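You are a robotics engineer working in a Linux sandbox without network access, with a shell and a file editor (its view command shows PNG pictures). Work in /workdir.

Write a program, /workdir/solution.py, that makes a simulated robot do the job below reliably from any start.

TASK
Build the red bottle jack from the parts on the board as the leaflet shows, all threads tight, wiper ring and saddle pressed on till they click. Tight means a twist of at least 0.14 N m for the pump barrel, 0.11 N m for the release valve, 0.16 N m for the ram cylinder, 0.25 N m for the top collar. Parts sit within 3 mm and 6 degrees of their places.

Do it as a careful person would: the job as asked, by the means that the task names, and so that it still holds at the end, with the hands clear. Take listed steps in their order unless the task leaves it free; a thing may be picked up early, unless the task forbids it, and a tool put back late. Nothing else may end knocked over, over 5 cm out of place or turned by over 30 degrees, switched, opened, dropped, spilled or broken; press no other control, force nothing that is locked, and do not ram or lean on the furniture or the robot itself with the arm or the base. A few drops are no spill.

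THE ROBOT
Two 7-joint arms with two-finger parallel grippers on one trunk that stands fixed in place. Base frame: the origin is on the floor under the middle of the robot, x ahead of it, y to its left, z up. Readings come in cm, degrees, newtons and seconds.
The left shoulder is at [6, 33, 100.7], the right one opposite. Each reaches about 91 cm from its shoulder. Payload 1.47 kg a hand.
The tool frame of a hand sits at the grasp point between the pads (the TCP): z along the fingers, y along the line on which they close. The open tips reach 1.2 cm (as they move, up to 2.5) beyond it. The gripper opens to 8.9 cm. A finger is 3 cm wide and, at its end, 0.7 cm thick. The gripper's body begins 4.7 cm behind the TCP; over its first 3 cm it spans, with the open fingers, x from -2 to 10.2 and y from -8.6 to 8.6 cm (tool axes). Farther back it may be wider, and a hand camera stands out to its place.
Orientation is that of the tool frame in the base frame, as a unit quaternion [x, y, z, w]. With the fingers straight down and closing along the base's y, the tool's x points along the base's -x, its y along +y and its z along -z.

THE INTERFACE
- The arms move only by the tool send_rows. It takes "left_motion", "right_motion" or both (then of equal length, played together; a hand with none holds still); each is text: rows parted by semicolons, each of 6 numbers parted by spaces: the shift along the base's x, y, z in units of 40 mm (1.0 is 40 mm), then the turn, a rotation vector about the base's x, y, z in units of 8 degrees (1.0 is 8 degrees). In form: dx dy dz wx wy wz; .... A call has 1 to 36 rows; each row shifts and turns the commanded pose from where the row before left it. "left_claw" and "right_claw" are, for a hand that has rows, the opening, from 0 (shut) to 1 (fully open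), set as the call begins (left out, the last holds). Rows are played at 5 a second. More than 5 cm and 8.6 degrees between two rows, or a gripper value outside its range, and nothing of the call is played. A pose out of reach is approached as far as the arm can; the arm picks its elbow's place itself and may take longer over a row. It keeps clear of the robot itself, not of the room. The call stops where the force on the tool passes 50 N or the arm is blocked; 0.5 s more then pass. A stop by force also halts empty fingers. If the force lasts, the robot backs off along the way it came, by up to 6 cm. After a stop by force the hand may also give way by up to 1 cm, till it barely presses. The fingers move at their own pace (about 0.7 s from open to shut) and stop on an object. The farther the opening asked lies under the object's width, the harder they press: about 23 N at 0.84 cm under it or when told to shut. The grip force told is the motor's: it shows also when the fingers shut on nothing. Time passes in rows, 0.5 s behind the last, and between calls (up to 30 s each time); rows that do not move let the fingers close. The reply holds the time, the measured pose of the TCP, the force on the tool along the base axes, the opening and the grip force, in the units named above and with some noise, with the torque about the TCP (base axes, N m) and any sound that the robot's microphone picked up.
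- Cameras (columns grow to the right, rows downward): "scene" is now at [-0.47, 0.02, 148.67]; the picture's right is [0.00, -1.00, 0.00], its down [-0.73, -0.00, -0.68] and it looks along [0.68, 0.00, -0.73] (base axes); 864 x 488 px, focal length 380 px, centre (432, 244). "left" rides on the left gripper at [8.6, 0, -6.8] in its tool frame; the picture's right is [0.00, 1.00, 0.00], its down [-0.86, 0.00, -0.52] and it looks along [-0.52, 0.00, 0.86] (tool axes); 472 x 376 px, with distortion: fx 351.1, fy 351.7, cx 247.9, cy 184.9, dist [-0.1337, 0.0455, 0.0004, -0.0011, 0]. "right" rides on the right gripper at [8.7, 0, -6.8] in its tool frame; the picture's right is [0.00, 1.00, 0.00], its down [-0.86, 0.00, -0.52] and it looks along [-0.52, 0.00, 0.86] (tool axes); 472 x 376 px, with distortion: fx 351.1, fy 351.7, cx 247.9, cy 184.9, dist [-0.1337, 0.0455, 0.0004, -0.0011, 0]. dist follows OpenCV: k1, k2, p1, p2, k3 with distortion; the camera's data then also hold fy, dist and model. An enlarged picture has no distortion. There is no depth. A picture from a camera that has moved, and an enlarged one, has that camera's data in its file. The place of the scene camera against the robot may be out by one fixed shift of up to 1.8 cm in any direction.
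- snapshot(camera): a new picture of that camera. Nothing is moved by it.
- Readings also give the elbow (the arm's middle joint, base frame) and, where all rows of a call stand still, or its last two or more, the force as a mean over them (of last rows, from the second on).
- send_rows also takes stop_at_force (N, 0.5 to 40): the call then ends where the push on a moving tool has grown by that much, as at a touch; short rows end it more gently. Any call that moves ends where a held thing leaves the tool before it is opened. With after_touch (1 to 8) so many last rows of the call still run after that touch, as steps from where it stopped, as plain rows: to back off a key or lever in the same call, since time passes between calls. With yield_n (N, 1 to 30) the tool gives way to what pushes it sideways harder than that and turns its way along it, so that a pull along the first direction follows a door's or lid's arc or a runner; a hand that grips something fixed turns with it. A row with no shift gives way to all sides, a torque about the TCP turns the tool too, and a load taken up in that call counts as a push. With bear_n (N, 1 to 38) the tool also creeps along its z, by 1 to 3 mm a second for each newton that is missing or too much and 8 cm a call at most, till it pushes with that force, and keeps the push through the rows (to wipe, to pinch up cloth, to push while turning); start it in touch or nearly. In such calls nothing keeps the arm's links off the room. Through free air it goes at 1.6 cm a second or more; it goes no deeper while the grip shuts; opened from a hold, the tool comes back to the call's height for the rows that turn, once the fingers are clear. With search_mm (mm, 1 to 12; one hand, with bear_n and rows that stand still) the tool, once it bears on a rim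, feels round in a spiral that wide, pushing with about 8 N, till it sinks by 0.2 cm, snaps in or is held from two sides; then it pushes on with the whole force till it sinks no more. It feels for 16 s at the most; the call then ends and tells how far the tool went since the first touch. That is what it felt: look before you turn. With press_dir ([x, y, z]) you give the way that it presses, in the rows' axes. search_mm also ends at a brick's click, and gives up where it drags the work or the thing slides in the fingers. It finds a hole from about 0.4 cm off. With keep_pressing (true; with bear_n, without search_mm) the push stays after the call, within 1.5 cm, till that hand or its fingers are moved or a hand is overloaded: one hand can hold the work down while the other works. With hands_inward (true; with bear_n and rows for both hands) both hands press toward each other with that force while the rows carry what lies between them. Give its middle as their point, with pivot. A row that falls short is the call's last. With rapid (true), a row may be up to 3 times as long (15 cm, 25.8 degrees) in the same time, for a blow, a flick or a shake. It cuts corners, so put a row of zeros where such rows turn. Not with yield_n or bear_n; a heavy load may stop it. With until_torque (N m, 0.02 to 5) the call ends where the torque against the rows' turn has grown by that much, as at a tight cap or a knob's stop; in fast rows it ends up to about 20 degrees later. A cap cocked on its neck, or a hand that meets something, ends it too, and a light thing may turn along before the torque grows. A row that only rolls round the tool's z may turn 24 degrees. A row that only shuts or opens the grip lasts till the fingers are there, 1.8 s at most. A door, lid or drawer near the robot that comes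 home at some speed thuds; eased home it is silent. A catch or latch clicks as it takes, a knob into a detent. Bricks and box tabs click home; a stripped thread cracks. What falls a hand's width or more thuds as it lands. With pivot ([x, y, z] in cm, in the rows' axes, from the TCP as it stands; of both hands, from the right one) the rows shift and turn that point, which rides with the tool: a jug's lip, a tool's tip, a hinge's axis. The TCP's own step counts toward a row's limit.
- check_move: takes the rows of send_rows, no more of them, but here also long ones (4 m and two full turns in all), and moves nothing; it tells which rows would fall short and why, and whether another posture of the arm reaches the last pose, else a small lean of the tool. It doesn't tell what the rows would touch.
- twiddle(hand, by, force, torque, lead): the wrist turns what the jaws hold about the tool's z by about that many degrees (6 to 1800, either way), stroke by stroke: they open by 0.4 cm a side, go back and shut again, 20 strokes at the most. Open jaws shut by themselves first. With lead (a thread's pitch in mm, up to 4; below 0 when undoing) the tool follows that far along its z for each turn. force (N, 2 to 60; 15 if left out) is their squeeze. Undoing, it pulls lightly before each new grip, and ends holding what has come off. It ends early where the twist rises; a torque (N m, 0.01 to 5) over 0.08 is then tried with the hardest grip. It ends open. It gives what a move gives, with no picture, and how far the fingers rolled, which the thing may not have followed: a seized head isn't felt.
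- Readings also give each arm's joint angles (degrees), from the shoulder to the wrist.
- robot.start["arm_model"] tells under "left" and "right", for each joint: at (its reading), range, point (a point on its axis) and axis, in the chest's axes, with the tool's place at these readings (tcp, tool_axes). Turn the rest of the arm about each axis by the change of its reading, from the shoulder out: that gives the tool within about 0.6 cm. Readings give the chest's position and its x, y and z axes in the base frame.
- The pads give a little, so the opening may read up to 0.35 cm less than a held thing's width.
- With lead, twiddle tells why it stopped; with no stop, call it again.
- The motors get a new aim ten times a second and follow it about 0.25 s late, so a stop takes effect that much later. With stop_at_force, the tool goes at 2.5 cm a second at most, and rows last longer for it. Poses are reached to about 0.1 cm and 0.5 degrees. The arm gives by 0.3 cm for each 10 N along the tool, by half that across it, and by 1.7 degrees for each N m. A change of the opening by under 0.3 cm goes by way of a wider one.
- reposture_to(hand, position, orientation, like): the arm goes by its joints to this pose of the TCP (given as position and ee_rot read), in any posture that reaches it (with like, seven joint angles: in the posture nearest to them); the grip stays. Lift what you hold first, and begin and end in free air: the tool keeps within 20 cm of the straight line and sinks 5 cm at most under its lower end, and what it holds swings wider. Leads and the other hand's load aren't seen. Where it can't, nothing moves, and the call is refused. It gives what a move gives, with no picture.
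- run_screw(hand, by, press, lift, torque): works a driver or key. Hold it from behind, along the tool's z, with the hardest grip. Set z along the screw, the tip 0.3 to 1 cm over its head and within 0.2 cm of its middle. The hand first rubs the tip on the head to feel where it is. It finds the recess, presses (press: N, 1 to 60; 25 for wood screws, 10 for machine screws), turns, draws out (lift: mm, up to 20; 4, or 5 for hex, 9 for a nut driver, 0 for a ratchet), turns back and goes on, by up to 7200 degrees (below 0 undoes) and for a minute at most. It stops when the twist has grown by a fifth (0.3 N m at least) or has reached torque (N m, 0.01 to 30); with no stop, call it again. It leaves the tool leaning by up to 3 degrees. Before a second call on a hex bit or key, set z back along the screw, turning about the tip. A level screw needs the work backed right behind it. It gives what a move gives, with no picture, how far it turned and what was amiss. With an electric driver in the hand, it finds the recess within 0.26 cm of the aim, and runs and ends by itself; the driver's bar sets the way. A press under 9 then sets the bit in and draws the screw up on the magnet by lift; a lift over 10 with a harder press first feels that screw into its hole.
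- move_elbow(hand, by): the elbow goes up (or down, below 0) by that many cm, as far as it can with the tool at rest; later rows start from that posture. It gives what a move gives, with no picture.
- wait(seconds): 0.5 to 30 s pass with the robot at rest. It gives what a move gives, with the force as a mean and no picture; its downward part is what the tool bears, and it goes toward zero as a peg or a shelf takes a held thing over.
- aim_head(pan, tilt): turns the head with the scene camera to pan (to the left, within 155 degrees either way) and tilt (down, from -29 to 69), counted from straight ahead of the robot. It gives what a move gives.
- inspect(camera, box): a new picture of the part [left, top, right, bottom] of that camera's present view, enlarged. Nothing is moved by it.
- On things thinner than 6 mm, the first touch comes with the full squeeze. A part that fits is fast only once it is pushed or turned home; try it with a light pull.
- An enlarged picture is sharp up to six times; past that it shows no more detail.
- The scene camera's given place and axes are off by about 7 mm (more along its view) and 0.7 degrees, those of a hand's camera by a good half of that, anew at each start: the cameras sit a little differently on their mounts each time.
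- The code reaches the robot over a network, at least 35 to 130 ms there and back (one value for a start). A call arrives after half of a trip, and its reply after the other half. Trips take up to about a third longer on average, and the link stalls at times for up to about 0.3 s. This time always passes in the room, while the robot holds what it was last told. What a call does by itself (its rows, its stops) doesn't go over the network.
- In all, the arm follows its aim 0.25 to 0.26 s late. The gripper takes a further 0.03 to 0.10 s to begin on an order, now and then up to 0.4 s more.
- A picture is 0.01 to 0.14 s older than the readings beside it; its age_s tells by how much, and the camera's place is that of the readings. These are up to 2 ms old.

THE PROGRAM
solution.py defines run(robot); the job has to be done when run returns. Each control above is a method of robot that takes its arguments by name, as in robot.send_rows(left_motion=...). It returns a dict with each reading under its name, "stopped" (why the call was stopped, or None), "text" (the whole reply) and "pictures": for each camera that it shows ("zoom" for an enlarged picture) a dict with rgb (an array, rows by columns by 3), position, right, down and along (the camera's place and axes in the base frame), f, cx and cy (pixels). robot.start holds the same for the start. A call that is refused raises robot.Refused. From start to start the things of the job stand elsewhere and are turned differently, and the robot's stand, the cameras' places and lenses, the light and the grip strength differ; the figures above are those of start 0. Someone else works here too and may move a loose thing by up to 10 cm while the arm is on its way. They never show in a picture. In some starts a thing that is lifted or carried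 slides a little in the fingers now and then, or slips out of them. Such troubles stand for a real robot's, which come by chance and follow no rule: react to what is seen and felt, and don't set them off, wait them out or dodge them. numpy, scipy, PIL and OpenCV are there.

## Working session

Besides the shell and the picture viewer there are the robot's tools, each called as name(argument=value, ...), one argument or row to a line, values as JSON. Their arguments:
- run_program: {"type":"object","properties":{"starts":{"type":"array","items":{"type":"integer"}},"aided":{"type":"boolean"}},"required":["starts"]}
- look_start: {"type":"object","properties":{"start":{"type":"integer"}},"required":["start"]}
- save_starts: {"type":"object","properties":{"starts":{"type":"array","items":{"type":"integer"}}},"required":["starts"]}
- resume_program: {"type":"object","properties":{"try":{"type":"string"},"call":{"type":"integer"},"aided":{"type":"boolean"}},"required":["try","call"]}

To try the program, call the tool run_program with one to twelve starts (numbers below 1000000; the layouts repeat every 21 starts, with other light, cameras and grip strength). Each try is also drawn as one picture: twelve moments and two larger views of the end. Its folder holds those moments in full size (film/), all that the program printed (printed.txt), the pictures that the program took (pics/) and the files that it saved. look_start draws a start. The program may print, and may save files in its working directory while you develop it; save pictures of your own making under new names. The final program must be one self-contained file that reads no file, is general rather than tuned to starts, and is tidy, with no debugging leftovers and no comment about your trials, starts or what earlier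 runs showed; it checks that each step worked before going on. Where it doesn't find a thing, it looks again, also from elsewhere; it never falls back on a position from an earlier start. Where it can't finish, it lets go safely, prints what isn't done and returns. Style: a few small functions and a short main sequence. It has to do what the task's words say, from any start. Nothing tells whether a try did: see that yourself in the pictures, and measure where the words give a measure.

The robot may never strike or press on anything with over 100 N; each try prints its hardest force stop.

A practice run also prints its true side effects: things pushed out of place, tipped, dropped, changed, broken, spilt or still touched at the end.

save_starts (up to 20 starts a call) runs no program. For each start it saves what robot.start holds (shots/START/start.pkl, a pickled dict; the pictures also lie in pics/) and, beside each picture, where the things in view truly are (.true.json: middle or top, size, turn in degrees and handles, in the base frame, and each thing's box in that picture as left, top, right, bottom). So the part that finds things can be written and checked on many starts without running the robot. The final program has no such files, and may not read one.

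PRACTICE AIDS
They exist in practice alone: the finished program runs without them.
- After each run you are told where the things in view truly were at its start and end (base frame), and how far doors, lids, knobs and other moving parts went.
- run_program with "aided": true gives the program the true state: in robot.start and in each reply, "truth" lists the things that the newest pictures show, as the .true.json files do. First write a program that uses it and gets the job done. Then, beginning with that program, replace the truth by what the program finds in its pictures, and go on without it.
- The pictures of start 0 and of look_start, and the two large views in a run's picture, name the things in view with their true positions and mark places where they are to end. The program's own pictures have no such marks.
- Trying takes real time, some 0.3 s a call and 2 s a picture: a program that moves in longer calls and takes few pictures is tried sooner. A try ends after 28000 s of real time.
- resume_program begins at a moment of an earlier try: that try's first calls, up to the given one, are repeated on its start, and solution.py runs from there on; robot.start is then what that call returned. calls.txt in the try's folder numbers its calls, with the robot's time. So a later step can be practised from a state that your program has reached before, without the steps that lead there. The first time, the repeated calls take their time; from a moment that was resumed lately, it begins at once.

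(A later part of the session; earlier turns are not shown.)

```bash
cd /workdir
mkdir -p dev/src; cat > dev/src/a_base.py <<'E'
"""Build the red bottle jack as its leaflet shows.

Lengths are in cm and angles in degrees. Poses are 4x4 matrices in the board frame: its origin is on
the board's top under the middle of the jack's base, x points to the back, y to the left and z up.
A part's own frame has its origin at its foot and z along its axis.
"""
import itertools
from collections import namedtuple

import cv2
import numpy as np
from scipy import ndimage, optimize
from scipy.spatial.transform import Rotation


class Trouble(Exception):
    """Something did not go as planned."""


# ---------------------------------------------------------------- geometry

UP = np.array([0.0, 0.0, 1.0])


def shift(x, y=0.0, z=0.0):
    xyz = np.stack(np.broadcast_arrays(x, y, z), -1)
    pose = np.tile(np.eye(4), xyz.shape[:-1] + (1, 1))
    pose[..., :3, 3] = xyz
    return pose


def turn(x=0.0, y=0.0, z=0.0):
    vector = np.stack(np.broadcast_arrays(x, y, z), -1)
    pose = np.tile(np.eye(4), vector.shape[:-1] + (1, 1))
    matrix = Rotation.from_rotvec(vector.reshape(-1, 3), degrees=True).as_matrix()
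    pose[..., :3, :3] = matrix.reshape(vector.shape + (3,))
    return pose


def inverse(pose):
    return np.linalg.inv(pose)


def carry(pose, points):
    """Points (n, 3) of a frame, as seen from outside; pose may be a stack of poses."""
    return np.asarray(points, float) @ np.swapaxes(pose[..., :3, :3], -1, -2) + pose[..., None, :3, 3]


def length(vectors):
    return np.sqrt(np.einsum('...i,...i', vectors, vectors))


def unit(vectors):
    return vectors / (length(vectors)[..., None] + 1e-9)


def wrap(angle):
    return (angle + 180) % 360 - 180


def heading(vector):
    return np.degrees(np.arctan2(vector[..., 1], vector[..., 0]))


def angle_between(a, b):
    return np.degrees(np.arccos(np.clip((unit(a) * unit(b)).sum(-1), -1, 1)))


def rotation_vector(pose):
    return Rotation.from_matrix(pose[..., :3, :3]).as_rotvec(degrees=True)


def lean_to(axis):
    """The shortest rotation vector that takes the vertical to this axis."""
    return unit(np.cross(UP, axis) + [1e-6, 0, 0]) * angle_between(UP, axis)[..., None]


def raised(pose, height):
    return shift(0, 0, height) @ pose


def grid(*values):
    return [a.ravel() for a in np.meshgrid(*values, indexing='ij')]


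Solid = namedtuple('Solid', 'into half radius')


def block(x, y, z, radius=0.0, frame=np.eye(4)):
    """A box over the ranges x, y, z, widened sideways by radius (a cylinder if x and y are points)."""
    low, high = np.array([x, y, z], float).T
    return Solid(inverse(frame @ shift(*(low + high) / 2)), (high - low) / 2, radius)


def distance(solids, points, far=12.0):
    """The signed distance from each point to the nearest solid, as far as it is under `far`."""
    flat = points.reshape(-1, 3).astype('f4')
    nearest = np.full(len(flat), far, 'f4')
    for into, half, radius in solids:
        x, y, z = np.abs(into[:3, :3].astype('f4') @ flat.T + into[:3, 3:].astype('f4')) - half.astype('f4')[:, None]
        side = np.sqrt(np.maximum(x, 0) ** 2 + np.maximum(y, 0) ** 2) + np.minimum(np.maximum(x, y), 0) - float(radius)
        gap = np.sqrt(np.maximum(side, 0) ** 2 + np.maximum(z, 0) ** 2) + np.minimum(np.maximum(side, z), 0)
        np.minimum(nearest, gap, out=nearest)
    return nearest.reshape(points.shape[:-1])


E
cat > dev/src/c_arm.py <<'E'
# ---------------------------------------------------------------- the arms

FINGERS_DOWN = turn(x=180)
OPEN = 8.9
LENS, LENS_AXIS = np.array([8.66, 0, -6.8]), np.array([-0.5168, 0, 0.8561])
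UPPER_ARM, FOREARM, WRIST_OFFSET, HAND_LENGTH = 29.8, 35.1, 7.6, 24.7
FULL_STRETCH = 63.7


def tip_reach(opening):
    """How far the finger tips lie beyond the TCP: their linkage swings them forward as they close."""
    return np.sqrt(5.5 ** 2 - (opening / 2 - 0.9) ** 2) - 3.0


def tool_pose(point, lean, roll):
    """The tool at a point, leaning by a level rotation vector, with its camera toward the heading `roll`."""
    return shift(*np.moveaxis(point, -1, 0)) @ turn(*np.moveaxis(lean, -1, 0)) @ turn(z=roll) @ FINGERS_DOWN


class Arm:
    """One arm: its last readings in the board frame, a model of its reach, and checked moves."""

    def __init__(self, robot, name):
        self.robot, self.name = robot, name
        self.side = 1 if name == 'left' else -1
        self.from_robot = np.eye(4)
        self.mount = np.add(robot.start['chest position'], robot.start['arm_model'][name]['point'][0])
        self.reply = robot.start

    def reading(self, what):
        return np.array(self.reply[f'{self.name}_{what}'], float)

    @property
    def pose(self):
        pose = shift(*self.reading('position'))
        pose[:3, :3] = Rotation.from_quat(self.reading('ee_rot')).as_matrix()
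        return self.from_robot @ pose

    @property
    def shoulder(self):
        return carry(self.from_robot, [self.mount])[0]

    @property
    def opening(self):
        return float(self.reading('gripper_width'))

    @property
    def force(self):
        return self.from_robot[:3, :3] @ self.reading('wrist_force')

    def posture(self, poses):
        """Wrist, elbow, stretch, and the last two joints' angles that the arm roughly takes at tool poses."""
        axis = poses[..., :3, 2]
        back = poses[..., :3, 3] - HAND_LENGTH * axis
        elbow = self.shoulder
        for _ in range(2):
            inward = unit(np.cross(axis, np.cross(elbow - back, axis)))
            wrist = back + WRIST_OFFSET * inward
            stretch, line = length(wrist - self.shoulder), unit(wrist - self.shoulder)
            along = np.clip((UPPER_ARM ** 2 - FOREARM ** 2 + stretch ** 2) / (2 * stretch), -UPPER_ARM, UPPER_ARM)
            across = unit(np.cross(UP, line))
            out = 0.94 * np.cross(line, across) + 0.34 * self.side * across
            elbow = self.shoulder + along[..., None] * line + (np.sqrt(UPPER_ARM ** 2 - along ** 2) - 7)[..., None] * out
        roll = np.degrees(np.arctan2(-(inward * poses[..., :3, 1]).sum(-1), -(inward * poses[..., :3, 0]).sum(-1)))
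        return wrist, elbow, stretch, angle_between(wrist - elbow, axis), roll

    def strain(self, poses):
        """Zero for easy poses, rising toward the arm's limits, and infinite beyond them."""
        _, _, stretch, bend, roll = self.posture(poses)
        excess = np.stack([(stretch - 61) / (FULL_STRETCH - 61), (28 - stretch) / 8, (np.abs(roll) - 135) / 28,
                           (45 - bend) / 27, (bend - 135) / 20]).clip(0)
        return np.where(excess.max(0) > 1, np.inf, (excess ** 2).sum(0))

    def coordinates(self, pose):
        """Position, lean and roll of a pose; the roll is counted the way the last joint can turn."""
        lean = lean_to(-pose[:3, 2])
        roll = heading((turn(*-lean) @ pose)[:3, 0])
        middle = heading(pose[:3, 3] - self.shoulder) + self.posture(pose)[4]
        return np.r_[pose[:3, 3], lean, middle + wrap(roll - middle)]

    def path(self, stops, step=3.0, swing=7.5):
        """Closely spaced poses through the stops."""
        poses = [stops[0][None]]
        for a, b in itertools.pairwise(map(self.coordinates, stops)):
            d = b - a
            count = int(max(length(d[:3]) / step, 1.05 * np.hypot(length(d[3:6]), d[6]) / swing)) + 1
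            while True:
                c = np.linspace(a, b, count + 1)
                leg = tool_pose(c[:, :3], c[:, 3:6], c[:, 6])
                if length(rotation_vector(leg[1:] @ inverse(leg[:-1]))).max() <= swing:
                    break
                count += 1
            poses.append(leg[1:])
        return np.concatenate(poses)

    def rows(self, poses):
        """The steps between poses, in the robot's axes and the rows' units."""
        poses = inverse(self.from_robot) @ poses
        return np.c_[np.diff(poses[:, :3, 3], axis=0) / 4, rotation_vector(poses[1:] @ inverse(poses[:-1])) / 8]

    def motion(self, rows):
        return {f'{self.name}_motion': ';'.join(' '.join(f'{v:.4f}' for v in row) for row in rows)}

    def send(self, rows, opening=None, **options):
        if opening is not None:
            options[f'{self.name}_claw'] = float(np.clip(opening / OPEN, 0, 1))
        self.reply = self.robot.send_rows(**self.motion(rows), **options)
        return self.reply['stopped']

    def rest(self, rows=1, opening=None, **options):
        return self.send(np.zeros((rows, 6)), opening, **options)

    def can_follow(self, stops):
        for step, swing in ((10, 25), (20, 45), (40, 80)):
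            rows = self.rows(self.path([self.pose, *stops], step, swing))
            if len(rows) <= 36:
                break
        try:
            return 'every row is in reach' in self.robot.check_move(**self.motion(rows))['text']
        except self.robot.Refused:
            return False

    def go(self, *stops, step=3.0, opening=None, **options):
        rows = self.rows(self.path([self.pose, *stops], step))
        for first in range(0, len(rows), 36):
            stopped = self.send(rows[first:first + 36], opening, **options)
            if stopped or 'out of reach' in self.reply['text']:
                raise Trouble(f'the {self.name} arm did not get there ({stopped or "out of reach"})')

    def settle(self, goal, point=(0, 0, 2.5), within=0.05):
        """Correct what the joints' friction leaves over, till a point of the tool is where it should be."""
        for _ in range(6):
            if length(carry(goal, [point]) - carry(self.pose, [point]))[0] < within:
                return
            self.go(goal)

    def parking_pose(self, work):
        """Beside the robot, out of the other arm's way and out of the head's view of the work."""
        direction = heading(work - self.shoulder) + 72 * self.side
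        frame = shift(*self.shoulder) @ turn(z=direction)
        return tool_pose(carry(frame, [[31, 0, 19]])[0], np.zeros(3), direction - 90 * self.side)


E
cat > dev/src/d_view.py <<'E'
# ---------------------------------------------------------------- pictures

def sample(image, pixels):
    """The image's values at pixel coordinates (..., 2), interpolated."""
    flat = pixels.reshape(-1, 2).astype('f4')
    padded = np.resize(flat, (-(-max(len(flat), 1) // 1024), 1024, 2))
    values = cv2.remap(image, padded, None, cv2.INTER_LINEAR, borderMode=cv2.BORDER_REPLICATE)
    return values.reshape((-1,) + image.shape[2:])[:len(flat)].reshape(pixels.shape[:-1] + image.shape[2:])


class View:
    """A picture without lens distortion, and the pose of the camera that took it."""

    def __init__(self, camera, picture):
        self.camera = camera
        self.focal = np.array([picture['f'], picture.get('fy', picture['f'])])
        self.centre = np.array([picture['cx'], picture['cy']]) - 0.5
        self.rgb = np.ascontiguousarray(picture['rgb'])
        if 'dist' in picture:
            matrix = np.vstack([np.c_[np.diag(self.focal), self.centre], UP])
            self.rgb = cv2.undistort(self.rgb, matrix, np.array(picture['dist'], float))
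        self.given = np.eye(4)
        self.given[:3] = np.transpose([picture[key] for key in ('right', 'down', 'along', 'position')])
        self.pose = self.given

    @property
    def eye(self):
        return self.pose[:3, 3]

    def pixels(self, points):
        local = (points - self.eye) @ self.pose[:3, :3]
        return local[..., :2] / np.maximum(local[..., 2:], 0.1) * self.focal + self.centre

    def local_rays(self, pixels):
        flat = (pixels - self.centre) / self.focal
        return unit(np.concatenate([flat, np.ones_like(flat[..., :1])], -1))

    def rays(self, pixels):
        return self.local_rays(pixels) @ self.pose[:3, :3].T


def find_board(view):
    """The board's rough pose from one picture: a red base with a grey ring, on a yellow board."""
    red, green, blue = np.moveaxis(np.log(view.rgb.astype('f4') + 12), -1, 0)
    is_red = (red - green > 0.55) & (green - blue < 0.3)
    yellow = np.clip((green - blue - 0.22) * 6, -1, 1) * (red - green < 0.45)
    maps = cv2.GaussianBlur(np.dstack([is_red * 2 - 1, yellow]).astype('f4'), (0, 0), 1.2)
    x, y = grid(np.arange(-17.25, 10), np.arange(-31.5, 32))
    on_base, by_base = (abs(x) < 3.5) & (abs(y) < 6.6), (abs(x) < 6.5) & (abs(y) < 9.5)
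    on_ring, on_board = abs(np.hypot(x, y) - 1.95) < 0.4, (abs(x + 3.5) < 10) & (abs(y) < 28)
    points = np.c_[x, y, 2.0 * on_base + 1.3 * on_ring]
    weights = np.c_[np.where(on_base & ~on_ring, 4, -2 * by_base), np.where(on_board, 1, -1.5) * ~by_base]

    def poses(ray, depth, yaw):
        return shift(*np.moveaxis(view.eye + np.multiply.outer(depth, ray) - 2 * UP, -1, 0)) @ turn(z=yaw)

    def score(pose):
        return (sample(maps, view.pixels(carry(pose, points))) * weights).sum((-1, -2)) / np.abs(weights).sum()

    _, _, stats, middles = cv2.connectedComponentsWithStats(is_red.astype('u1'))
    guesses = []
    for area, middle in zip(stats[1:, cv2.CC_STAT_AREA], middles[1:]):
        depth = view.focal[0] * np.sqrt(75 / area)
        if 40 < depth < 180:
            guesses.extend(poses(view.rays(middle), *grid(depth * np.arange(0.7, 1.4, 0.06), np.arange(0, 360, 7.5))))
    if not guesses:
        return None
    best = guesses[np.argmax([score(pose) for pose in guesses])]
    found = optimize.minimize(lambda v: -score(best @ shift(*v[:3]) @ turn(z=v[3])), np.zeros(4), method='Nelder-Mead',
                              options={'initial_simplex': 2 * np.eye(5, 4)})
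    trace('board score', -found.fun)  # DEV
    return best @ shift(*found.x[:3]) @ turn(z=found.x[3]) if -found.fun > 0.45 else None


def calibrate(views):
    """How each camera truly sits on its mount: the rays to features seen twice have to meet."""
    sift = cv2.SIFT_create(nfeatures=1200, contrastThreshold=0.015, enable_precise_upscale=True)
    found = [sift.detectAndCompute(cv2.cvtColor(view.rgb, cv2.COLOR_RGB2GRAY), None) for view in views]
    rays = [view.local_rays(cv2.KeyPoint_convert(points)) for view, (points, _) in zip(views, found)]
    matches = [(i, j, rays[i][best.queryIdx], rays[j][best.trainIdx])
               for i, j in itertools.combinations(range(len(views)), 2) if length(views[i].eye - views[j].eye) > 3
               for best, second in cv2.BFMatcher().knnMatch(found[i][1], found[j][1], k=2)
               if best.distance < 0.75 * second.distance]
    first, second, first_rays, second_rays = map(np.array, zip(*matches))
    cameras, which = np.unique([view.camera for view in views], return_inverse=True)
    poses = np.array([view.pose for view in views])

    def mounts(values):
        values = values.reshape(-1, 6).T
        return shift(*values[:3]) @ turn(*values[3:])

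    def misses(values, chosen=slice(None)):
        true = poses @ mounts(values)[which]
        one, two = true[first[chosen]], true[second[chosen]]
        a = np.einsum('nij,nj->ni', one[:, :3, :3], first_rays[chosen])
        b = np.einsum('nij,nj->ni', two[:, :3, :3], second_rays[chosen])
        between, normal = two[:, :3, 3] - one[:, :3, 3], np.cross(a, b)
        miss = (between * normal).sum(1) / np.hypot(length(np.cross(between, a)), length(np.cross(between, b)))
        depth = (np.cross(between, b) * normal).sum(1) / (length(normal) ** 2 + 1e-12)
        return 350 * miss, one[:, 2, 3] + depth * a[:, 2]

    values = np.zeros(6 * len(cameras))
    for limit in (16, 6, 2, 1):
        miss, height = misses(values)
        good = (np.abs(miss) < limit) & (np.abs(height - 4) < 13)
        values = optimize.least_squares(lambda v: np.r_[misses(v, good)[0], np.tile(0.05 * v, 60)], values,
                                        loss='cauchy', f_scale=limit / 4).x
    trace('calibration', good.sum(), len(good), misses(values, good)[0].std(), values)  # DEV
    return dict(zip(cameras, mounts(values)))


E
cat > dev/src/z_dev.py <<'E'
import pickle, time  # DEV
np.set_printoptions(suppress=True, precision=2, linewidth=200)  # DEV
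def trace(*a): print(*[round(float(v), 2) if isinstance(v, (float, np.floating)) else v for v in a], flush=True)  # DEV
E
cat dev/src/a_base.py dev/src/c_arm.py dev/src/d_view.py dev/src/z_dev.py - > solution.py <<'E'
SURVEY=((-6,24,-110,0),(6,22,-40,12),(-6,22,10,25),(2,20,80,12),(-8,6,140,0),(2,2,50,20),(-6,2,-20,28),(0,0,-100,8))
def run(robot):
    t0=time.time()
    arms=[Arm(robot,n) for n in('left','right')]
    v=View('scene',robot.start['pictures']['scene']); ahead=v.eye+90*v.pose[:3,2]
    for a in arms:
        a.go(raised(a.pose,max(0,119-a.pose[2,3])),a.parking_pose(ahead)); trace(a.pose[:3,3],a.reading('joint angles'),a.posture(a.pose)[2:])
    v0=View('scene',robot.snapshot(camera='scene')['pictures']['scene'])
    B=find_board(v0); trace(B[:3,3],heading(B[:3,0]),time.time()-t0)
    d=carry(B,[[-2,0,0]])[0]-v0.eye
    robot.aim_head(pan=float(heading(d)),tilt=float(angle_between(d,UP)-90))
    views=[];log=[]
    def shot(cam,box=None):
        r=robot.snapshot(camera=cam) if box is None else robot.inspect(camera=cam,box=[int(x) for x in box])
        p=list(r['pictures'].values())[0];log.append((cam,p))
        v=View(cam,p);v.pose=inverse(B)@v.given;views.append(v);return v
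    w=shot('scene')
    for y in(20,0,-20):
        q=w.pixels(np.transpose(grid([-18,14],[y-17,y+17],[-1.4,4])));shot('scene',np.r_[q.min(0).clip(0),np.minimum(q.max(0),[864,488])])
    for a in arms:a.from_robot=inverse(B)
    able=[a for a in arms if length(a.shoulder[:2])<84]
    kin=[]
    for side in(1,-1):
        a=max(able,key=lambda a:a.side*side)
        for x,y,roll,least in SURVEY:
            t=np.array([x,y*side,0.]);b=heading(t-a.shoulder)
            for lean in range(least,60,3):
                T=tool_pose(t,carry(turn(z=b),[[0,-lean,0]])[0],b+roll*side)
                dist=35
                while True:
                    G=T@shift(*-(LENS+dist*LENS_AXIS))
                    if G[2,3]>(29 if G[1,3]>19 and G[0,3]>-22 else 21):break
                    dist+=1
                if a.posture(G)[2]<61.5:break
            if not a.can_follow([G]): trace('skip',x,y,roll,lean,a.posture(G)[2:]);continue
            a.go(G);a.rest(1);shot(a.name)
            trace(a.name,lean,dist,G[:3,3],a.reading('joint angles')[3:],np.array(a.posture(a.pose)[2:]))
        a.go(a.parking_pose(np.zeros(3)))
    t1=time.time();calibrate(views);trace(time.time()-t1,time.time()-t0)
    pickle.dump((B,log),open('survey.pkl','wb'))
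E
```

```text
(no output)
```

run_program(
  starts=[6,18,10],
)

```text
start 6: the program ran to its end; ended at 81 s after 74 calls; force stops 0; side effects: none; picture: runs/009_start6/film.png
truly, at the start (base frame, cm): check valve middle [58.3, -1.2, 88.3], turned 93.0 degrees; pump plunger middle [51.3, -14.9, 88.7], turned 5.0 degrees; tank seal middle [59.0, 19.5, 88.9], turned -90.0 degrees; oil tank middle [69.5, 21.8, 92.2], turned -166.0 degrees; ram middle [68.0, -13.8, 94.5], turned -90.0 degrees; pump barrel middle [51.9, -31.6, 88.3], turned -167.0 degrees; release valve middle [58.5, 11.2, 89.4], turned -90.0 degrees; ram cylinder middle [63.0, 26.4, 93.0], turned -10.0 degrees; top collar middle [70.7, -29.8, 88.4], turned 52.0 degrees; wiper ring middle [57.7, 3.5, 89.0], turned -90.0 degrees; saddle middle [54.6, 10.7, 88.5], turned -40.0 degrees; vice screw bar middle [43.3, -43.5, 90.6], turned to 0.0 degrees (shut 0.0, open 200.0); vice jaw middle [50.7, -43.5, 93.0], slid to 0.0 (shut 0.0, open 8.0); jack board middle [63.5, -1.0, 87.7], turned -90.0 degrees; jack base middle [67.0, -1.0, 89.1], turned -90.0 degrees
truly, at the end (base frame, cm): check valve middle [58.3, -1.2, 88.3], turned 93.0 degrees; pump plunger middle [51.3, -14.9, 88.7], turned 5.0 degrees; tank seal middle [59.0, 19.5, 88.9], turned -90.0 degrees; oil tank middle [69.5, 21.8, 92.2], turned -166.0 degrees; ram middle [68.0, -13.8, 94.5], turned -90.0 degrees; pump barrel middle [51.9, -31.6, 88.3], turned -167.0 degrees; release valve middle [58.5, 11.2, 89.4], turned -90.0 degrees; ram cylinder middle [63.0, 26.4, 93.0], turned -10.0 degrees; top collar middle [70.7, -29.8, 88.4], turned 52.0 degrees; wiper ring middle [57.7, 3.5, 89.0], turned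 -90.0 degrees; saddle middle [54.6, 10.7, 88.5], turned -40.0 degrees; vice screw bar middle [43.3, -43.5, 90.6], turned to 0.0 degrees (shut 0.0, open 200.0); vice jaw middle [50.7, -43.5, 93.0], slid to 0.0 (shut 0.0, open 8.0); jack leaflet middle [64.1, 55.4, 99.3], turned -91.0 degrees
truly, parts that move: vice screw bar turns from 0 (shut) to 200 (open) degrees: 0 at the start, 0 to 0 on the way, 0 at the end; vice jaw slides from 0 (shut) to 80 (open) mm: 0 at the start, 0 to 0 on the way, 0 at the end; rag drawer slides from 0 (shut) to 320 (open) mm: 0 at the start, 0 to 0 on the way, 0 at the end; tool drawer slides from 0 (shut) to 320 (open) mm: 0 at the start, 0 to 0 on the way, 0 at the end
[ 30.4   52.14 119.63] [  7.1 -32.  -27.4 103.2 -14.4 105.3 -71.9] (np.float64(49.55786640470713), np.float64(126.44505884394972), np.float64(-81.35978793681511))
[ 26.45 -56.13 119.59] [ 17.9 -39.6 -36.  102.4 -23.4 109.9 -60.7] (np.float64(49.47500821703488), np.float64(126.53741190259537), np.float64(81.31231979209197))
board score 0.47
[65.37 -1.41 88.21] 1.99 5.87
left 0 35 [-11.19  16.13  23.16] [  83.8    0.8   88.8 -101.2] [ 56.02 113.36 -95.6 ]
left 18 35 [ 4.39 16.15 24.26] [ 64.3   8.6  73.3 -38.5] [ 60.72  97.67 -32.07]
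left 25 40 [-6.29 24.24 29.87] [99.1 -3.2 63.1  9.8] [51.22 87.44 13.62]
left 15 43 [ 0.22 34.33 29.6 ] [69.9 12.8 83.4 60.3] [ 59.51 106.86  69.7 ]
left 0 35 [-11.03  14.93  23.16] [ 81.9   3.9  89.3 130.5] [ 56.55 113.75 137.89]
left 20 35 [ 3.66  9.37 23.84] [63.  12.  70.9 38.4] [60.92 94.57 45.68]
left 28 35 [-10.32   0.99  24.61] [ 98.2  -2.1  52.2 -15.5] [51.54 77.08 -9.83]
left 11 35 [-10.04  -4.67  22.43] [ 64.6  -2.9  79.8 -90.1] [ 60.7  104.51 -89.23]
right 0 35 [-10.1  -15.51  23.16] [  79.6    6.2   90.2 -104.8] [ 57.19 114.49  96.33]
right 21 35 [  3.77 -16.15  24.21] [ 71.4  17.2  68.5 -43.6] [59.14 91.89 31.54]
right 25 35 [ -7.14 -23.81  24.92] [108.  -11.8  55.8  16.6] [ 47.89  79.24 -15.88]
right 12 35 [  0.22 -29.66  23.  ] [73.6 23.9 79.7 57.9] [ 58.47 100.72 -73.97]
right 0 35 [-12.11 -14.49  23.16] [ 83.9  11.6  90.1 124.9] [  55.91  113.6  -138.11]
right 20 35 [ 2.88 -9.51 23.84] [66.5 25.  72.3 31.9] [ 60.1   93.67 -46.08]
right 28 35 [-10.18  -0.5   24.61] [102.1  -3.3  51.  -14.4] [50.16 75.8   8.89]
right 11 35 [-9.49  5.7  22.43] [ 69.7   9.4  78.8 -96.5] [ 59.56 103.04  88.35]
calibration 4896 9756 0.28 [-0.19  0.01  0.72  0.04 -0.54 -0.37 -0.03  0.13  0.37 -0.31 -0.5   0.39  0.23  1.18  0.22  0.89 -0.38  0.75]
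9.43 65.4

start 18: the program ran to its end; ended at 80 s after 74 calls; force stops 0; side effects: none; picture: runs/009_start18/film.png
truly, at the start (base frame, cm): check valve middle [38.8, 58.5, 88.3], turned -31.0 degrees; pump plunger middle [47.1, 34.4, 88.7], turned -109.0 degrees; tank seal middle [27.9, 62.6, 88.9], turned -45.0 degrees; oil tank middle [43.8, 79.4, 88.7], turned -41.0 degrees; ram middle [57.8, 45.4, 94.5], turned -45.0 degrees; pump barrel middle [46.4, 40.9, 89.7], turned 89.0 degrees; release valve middle [33.4, 56.4, 89.4], turned -45.0 degrees; ram cylinder middle [37.0, 43.3, 91.6], turned 168.0 degrees; top collar middle [63.1, 22.5, 88.2], turned 112.0 degrees; wiper ring middle [38.3, 50.3, 89.0], turned -45.0 degrees; saddle middle [70.0, 28.2, 87.1], turned 153.0 degrees; vice screw bar middle [61.4, 6.9, 90.6], turned to 0.0 degrees (shut 0.0, open 200.0); jack board middle [45.6, 51.3, 87.7], turned -45.0 degrees; jack base middle [48.1, 53.7, 89.1], turned -45.0 degrees; vice jaw middle [66.6, 12.2, 93.0], slid to 0.0 (shut 0.0, open 8.0)
truly, at the end (base frame, cm): check valve middle [38.8, 58.5, 88.3], turned -31.0 degrees; pump plunger middle [47.1, 34.4, 88.7], turned -109.0 degrees; tank seal middle [27.9, 62.6, 88.9], turned -45.0 degrees; oil tank middle [43.8, 79.4, 88.7], turned -41.0 degrees; ram middle [57.8, 45.4, 94.5], turned -45.0 degrees; pump barrel middle [46.4, 40.9, 89.7], turned 89.0 degrees; release valve middle [33.4, 56.4, 89.4], turned -45.0 degrees; ram cylinder middle [37.0, 43.3, 91.6], turned 168.0 degrees; top collar middle [63.1, 22.5, 88.2], turned 112.0 degrees; wiper ring middle [38.3, 50.3, 89.0], turned -45.0 degrees; saddle middle [70.0, 28.2, 87.1], turned 153.0 degrees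; jack leaflet middle [9.4, 88.2, 99.3], turned -50.0 degrees
truly, parts that move: vice screw bar turns from 0 (shut) to 200 (open) degrees: 0 at the start, 0 to 0 on the way, 0 at the end; vice jaw slides from 0 (shut) to 80 (open) mm: 0 at the start, 0 to 0 on the way, 0 at the end; tool drawer slides from 0 (shut) to 320 (open) mm: 0 at the start, 0 to 0 on the way, 0 at the end; rag drawer slides from 0 (shut) to 320 (open) mm: 0 at the start, 0 to 0 on the way, 0 at the end
[  5.13  64.07 119.41] [ 16.2 -63.7 -36.1  98.2 -44.4 130.8 -32.6] (np.float64(49.36338120538514), np.float64(125.99614225486015), np.float64(-81.53564950702072))
[ 36.53 -38.33 120.02] [ 18.3 -28.  -17.8 102.6  -8.5 104.3 -79.9] (np.float64(49.92996744222666), np.float64(127.21571388776232), np.float64(82.09198208960501))
board score 0.48
[49.18 51.81 90.09] 44.55 6.17
left 0 35 [-7.54 14.7  23.16] [105.3 -42.5 112.  -52.2] [ 47.42 114.49 -87.65]
left 12 35 [ 8.85 16.2  24.16] [ 88.1 -44.1  90.3  -5.6] [ 53.88 100.72 -27.79]
left 25 40 [-7.15 23.95 29.87] [115.4 -43.5  90.1  43.6] [43.75 95.35 14.75]
left 12 43 [-2.82 33.06 29.85] [ 94.2 -26.6  91.7  84.6] [ 52.42 109.5   68.24]
left 0 35 [-13.15  13.89  23.16] [117.3 -13.9  95.3 145. ] [ 44.16 116.33 137.98]
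left 20 35 [ 2.11  9.56 23.84] [111.6 -26.2  69.8  61.3] [46.13 88.05 47.99]
left 28 35 [-10.02   0.11  24.61] [129.6 -40.8  74.5  18.1] [37.85 83.82 -3.17]
left 8 35 [-7.85 -6.93 22.71] [105.1 -36.2  91.2 -58.4] [ 48.18 103.54 -79.63]
left 0 35 [ -1.7  -15.61  23.16] [71.2  5.3 94.7 97.3] [ 59.25 119.12 103.92]
left 18 35 [  9.49 -17.04  24.26] [69.5  8.2 74.2 30.6] [59.64 98.31 37.28]
left 25 35 [ -8.13 -22.16  24.92] [105.1  -2.   58.5  -7.2] [49.12 82.96 -1.06]
left 12 35 [ -6.32 -25.23  23.  ] [ 83.4  -1.2  76.3 -70. ] [ 56.21 101.33 -65.77]
left 0 35 [-17.35  -7.23  23.16] [ 110.6   -4.1   90.7 -126. ] [  46.99  114.35 -121.99]
left 20 35 [-2.81 -7.83 23.84] [110.4  -5.9  65.3 -37.3] [ 47.1   89.77 -32.51]
left 28 35 [-7.3   2.25 24.61] [130.4   0.1  58.6  15.4] [38.71 81.31 23.5 ]
left 8 35 [-1.19 10.4  22.71] [107.5   2.   79.2  86.2] [ 48.16 102.96  94.7 ]
calibration 3302 6903 0.3 [-0.04  0.27  0.12 -0.3   0.36  0.62 -1.21  0.9  -0.48 -0.72 -0.52 -0.46]
7.33 63.24

start 10: the program ran to its end; ended at 83 s after 74 calls; force stops 0; side effects: none; picture: runs/009_start10/film.png
truly, at the start (base frame, cm): check valve middle [54.7, -26.7, 86.9], turned -15.0 degrees; pump plunger middle [48.5, 2.0, 88.0], turned 51.0 degrees; tank seal middle [54.0, 24.5, 88.9], turned -90.0 degrees; oil tank middle [66.6, 25.2, 92.2], turned -117.0 degrees; ram middle [63.0, -8.8, 94.5], turned -90.0 degrees; pump barrel middle [49.9, -5.3, 89.7], turned 154.0 degrees; release valve middle [53.5, 16.2, 89.4], turned -90.0 degrees; ram cylinder middle [67.4, 14.4, 93.0], turned 47.0 degrees; top collar middle [60.1, -27.8, 87.2], turned 85.0 degrees; wiper ring middle [52.7, 8.5, 89.0], turned -90.0 degrees; saddle middle [46.2, 22.0, 87.4], turned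 -92.0 degrees; jack leaflet middle [59.4, 56.2, 99.3], turned -94.0 degrees; vice jaw middle [45.7, -38.5, 93.0], slid to 0.0 (shut 0.0, open 8.0); vice screw bar middle [38.3, -38.5, 90.6], turned to 0.0 degrees (shut 0.0, open 200.0); jack board middle [58.5, 4.0, 87.7], turned -90.0 degrees; jack base middle [62.0, 4.0, 89.1], turned -90.0 degrees
truly, at the end (base frame, cm): check valve middle [54.7, -26.7, 86.9], turned -15.0 degrees; pump plunger middle [48.5, 2.0, 88.0], turned 51.0 degrees; tank seal middle [54.0, 24.5, 88.9], turned -90.0 degrees; oil tank middle [66.6, 25.2, 92.2], turned -117.0 degrees; ram middle [63.0, -8.8, 94.5], turned -90.0 degrees; pump barrel middle [49.9, -5.3, 89.7], turned 154.0 degrees; release valve middle [53.5, 16.2, 89.4], turned -90.0 degrees; ram cylinder middle [67.4, 14.4, 93.0], turned 47.0 degrees; top collar middle [60.1, -27.8, 87.2], turned 85.0 degrees; wiper ring middle [52.7, 8.5, 89.0], turned -90.0 degrees; saddle middle [46.2, 22.0, 87.4], turned -92.0 degrees; vice screw bar middle [38.3, -38.5, 90.6], turned to 0.0 degrees (shut 0.0, open 200.0); vice jaw middle [45.7, -38.5, 93.0], slid to 0.0 (shut 0.0, open 8.0); jack leaflet middle [59.4, 56.2, 99.3], turned -94.0 degrees
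truly, parts that move: vice jaw slides from 0 (shut) to 80 (open) mm: 0 at the start, 0 to 0 on the way, 0 at the end; vice screw bar turns from 0 (shut) to 200 (open) degrees: 0 at the start, 0 to 0 on the way, 0 at the end; rag drawer slides from 0 (shut) to 320 (open) mm: 0 at the start, 0 to 0 on the way, 0 at the end
[ 28.33  54.52 119.64] [  6.1 -33.5 -29.6 103.2 -16.4 105.9 -69.8] (np.float64(49.536287189731674), np.float64(126.34854122408142), np.float64(-81.57833301803782))
[ 29.23 -53.27 119.75] [ 12.1 -34.5 -30.9 102.8 -17.5 106.9 -68.4] (np.float64(49.59682272130847), np.float64(126.73450388998042), np.float64(81.80920331675803))
board score 0.5
[59.72  3.44 87.92] 0.62 7.14
left 0 35 [-10.34  15.63  23.16] [ 97.6  -1.1  86.6 -97.6] [ 51.79 111.13 -91.93]
left 12 35 [ 7.4  15.69 24.16] [ 66.5   7.2  79.5 -38.2] [ 60.27 103.83 -32.01]
left 25 40 [-6.51 24.2  29.87] [110.2  -9.   64.3  14.2] [47.13 87.71 14.69]
left 12 43 [ 0.53 33.85 29.85] [77.7  7.5 84.7 61.7] [ 57.63 108.57  69.5 ]
left 0 35 [-11.53  14.74  23.16] [ 99.7  -1.2  86.2 133.2] [ 51.03 110.44 138.86]
left 20 35 [ 3.28  9.45 23.84] [87.5  5.  63.4 40.1] [54.94 87.68 47.64]
left 28 35 [-10.27   0.79  24.61] [114.7  -4.6  50.1 -13. ] [45.37 74.4  -6.99]
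left 8 35 [-8.78 -5.7  22.71] [ 80.   -0.3  79.2 -90.6] [ 57.1  104.06 -86.32]
right 0 35 [-11.25 -16.17  23.16] [ 93.9  -0.5  86.7 -99. ] [ 52.98 111.23  93.12]
right 15 35 [  5.59 -15.87  24.24] [ 69.6   7.9  75.3 -38.7] [59.6  99.66 31.6 ]
right 25 35 [ -6.87 -23.95  24.92] [117.1  -8.3  55.5  14.3] [ 44.38  78.98 -16.32]
right 12 35 [  1.43 -29.81  23.  ] [89.3  5.4 72.6 67.2] [ 54.38  96.78 -75.38]
right 0 35 [-10.77 -15.01  23.16] [ 91.9   0.3  86.7 132.5] [  53.6   111.16 -138.58]
right 20 35 [ 3.82 -9.33 23.84] [77.4  8.  66.4 39.1] [ 57.75  90.61 -46.67]
right 28 35 [-10.35  -1.12  24.61] [107.2  -2.9  50.2 -14.8] [48.37 75.01  8.51]
right 8 35 [-9.17  5.06 22.71] [ 68.4  -2.2  82.3 -90. ] [ 59.91 106.96  88.26]
calibration 3153 7558 0.33 [-0.1  -0.09  1.15 -0.25 -0.15  0.33  0.3  -0.26  0.25  0.34 -0.42 -0.27 -0.67  0.36  0.45  0.98  0.06  0.39]
9.32 65.67
```

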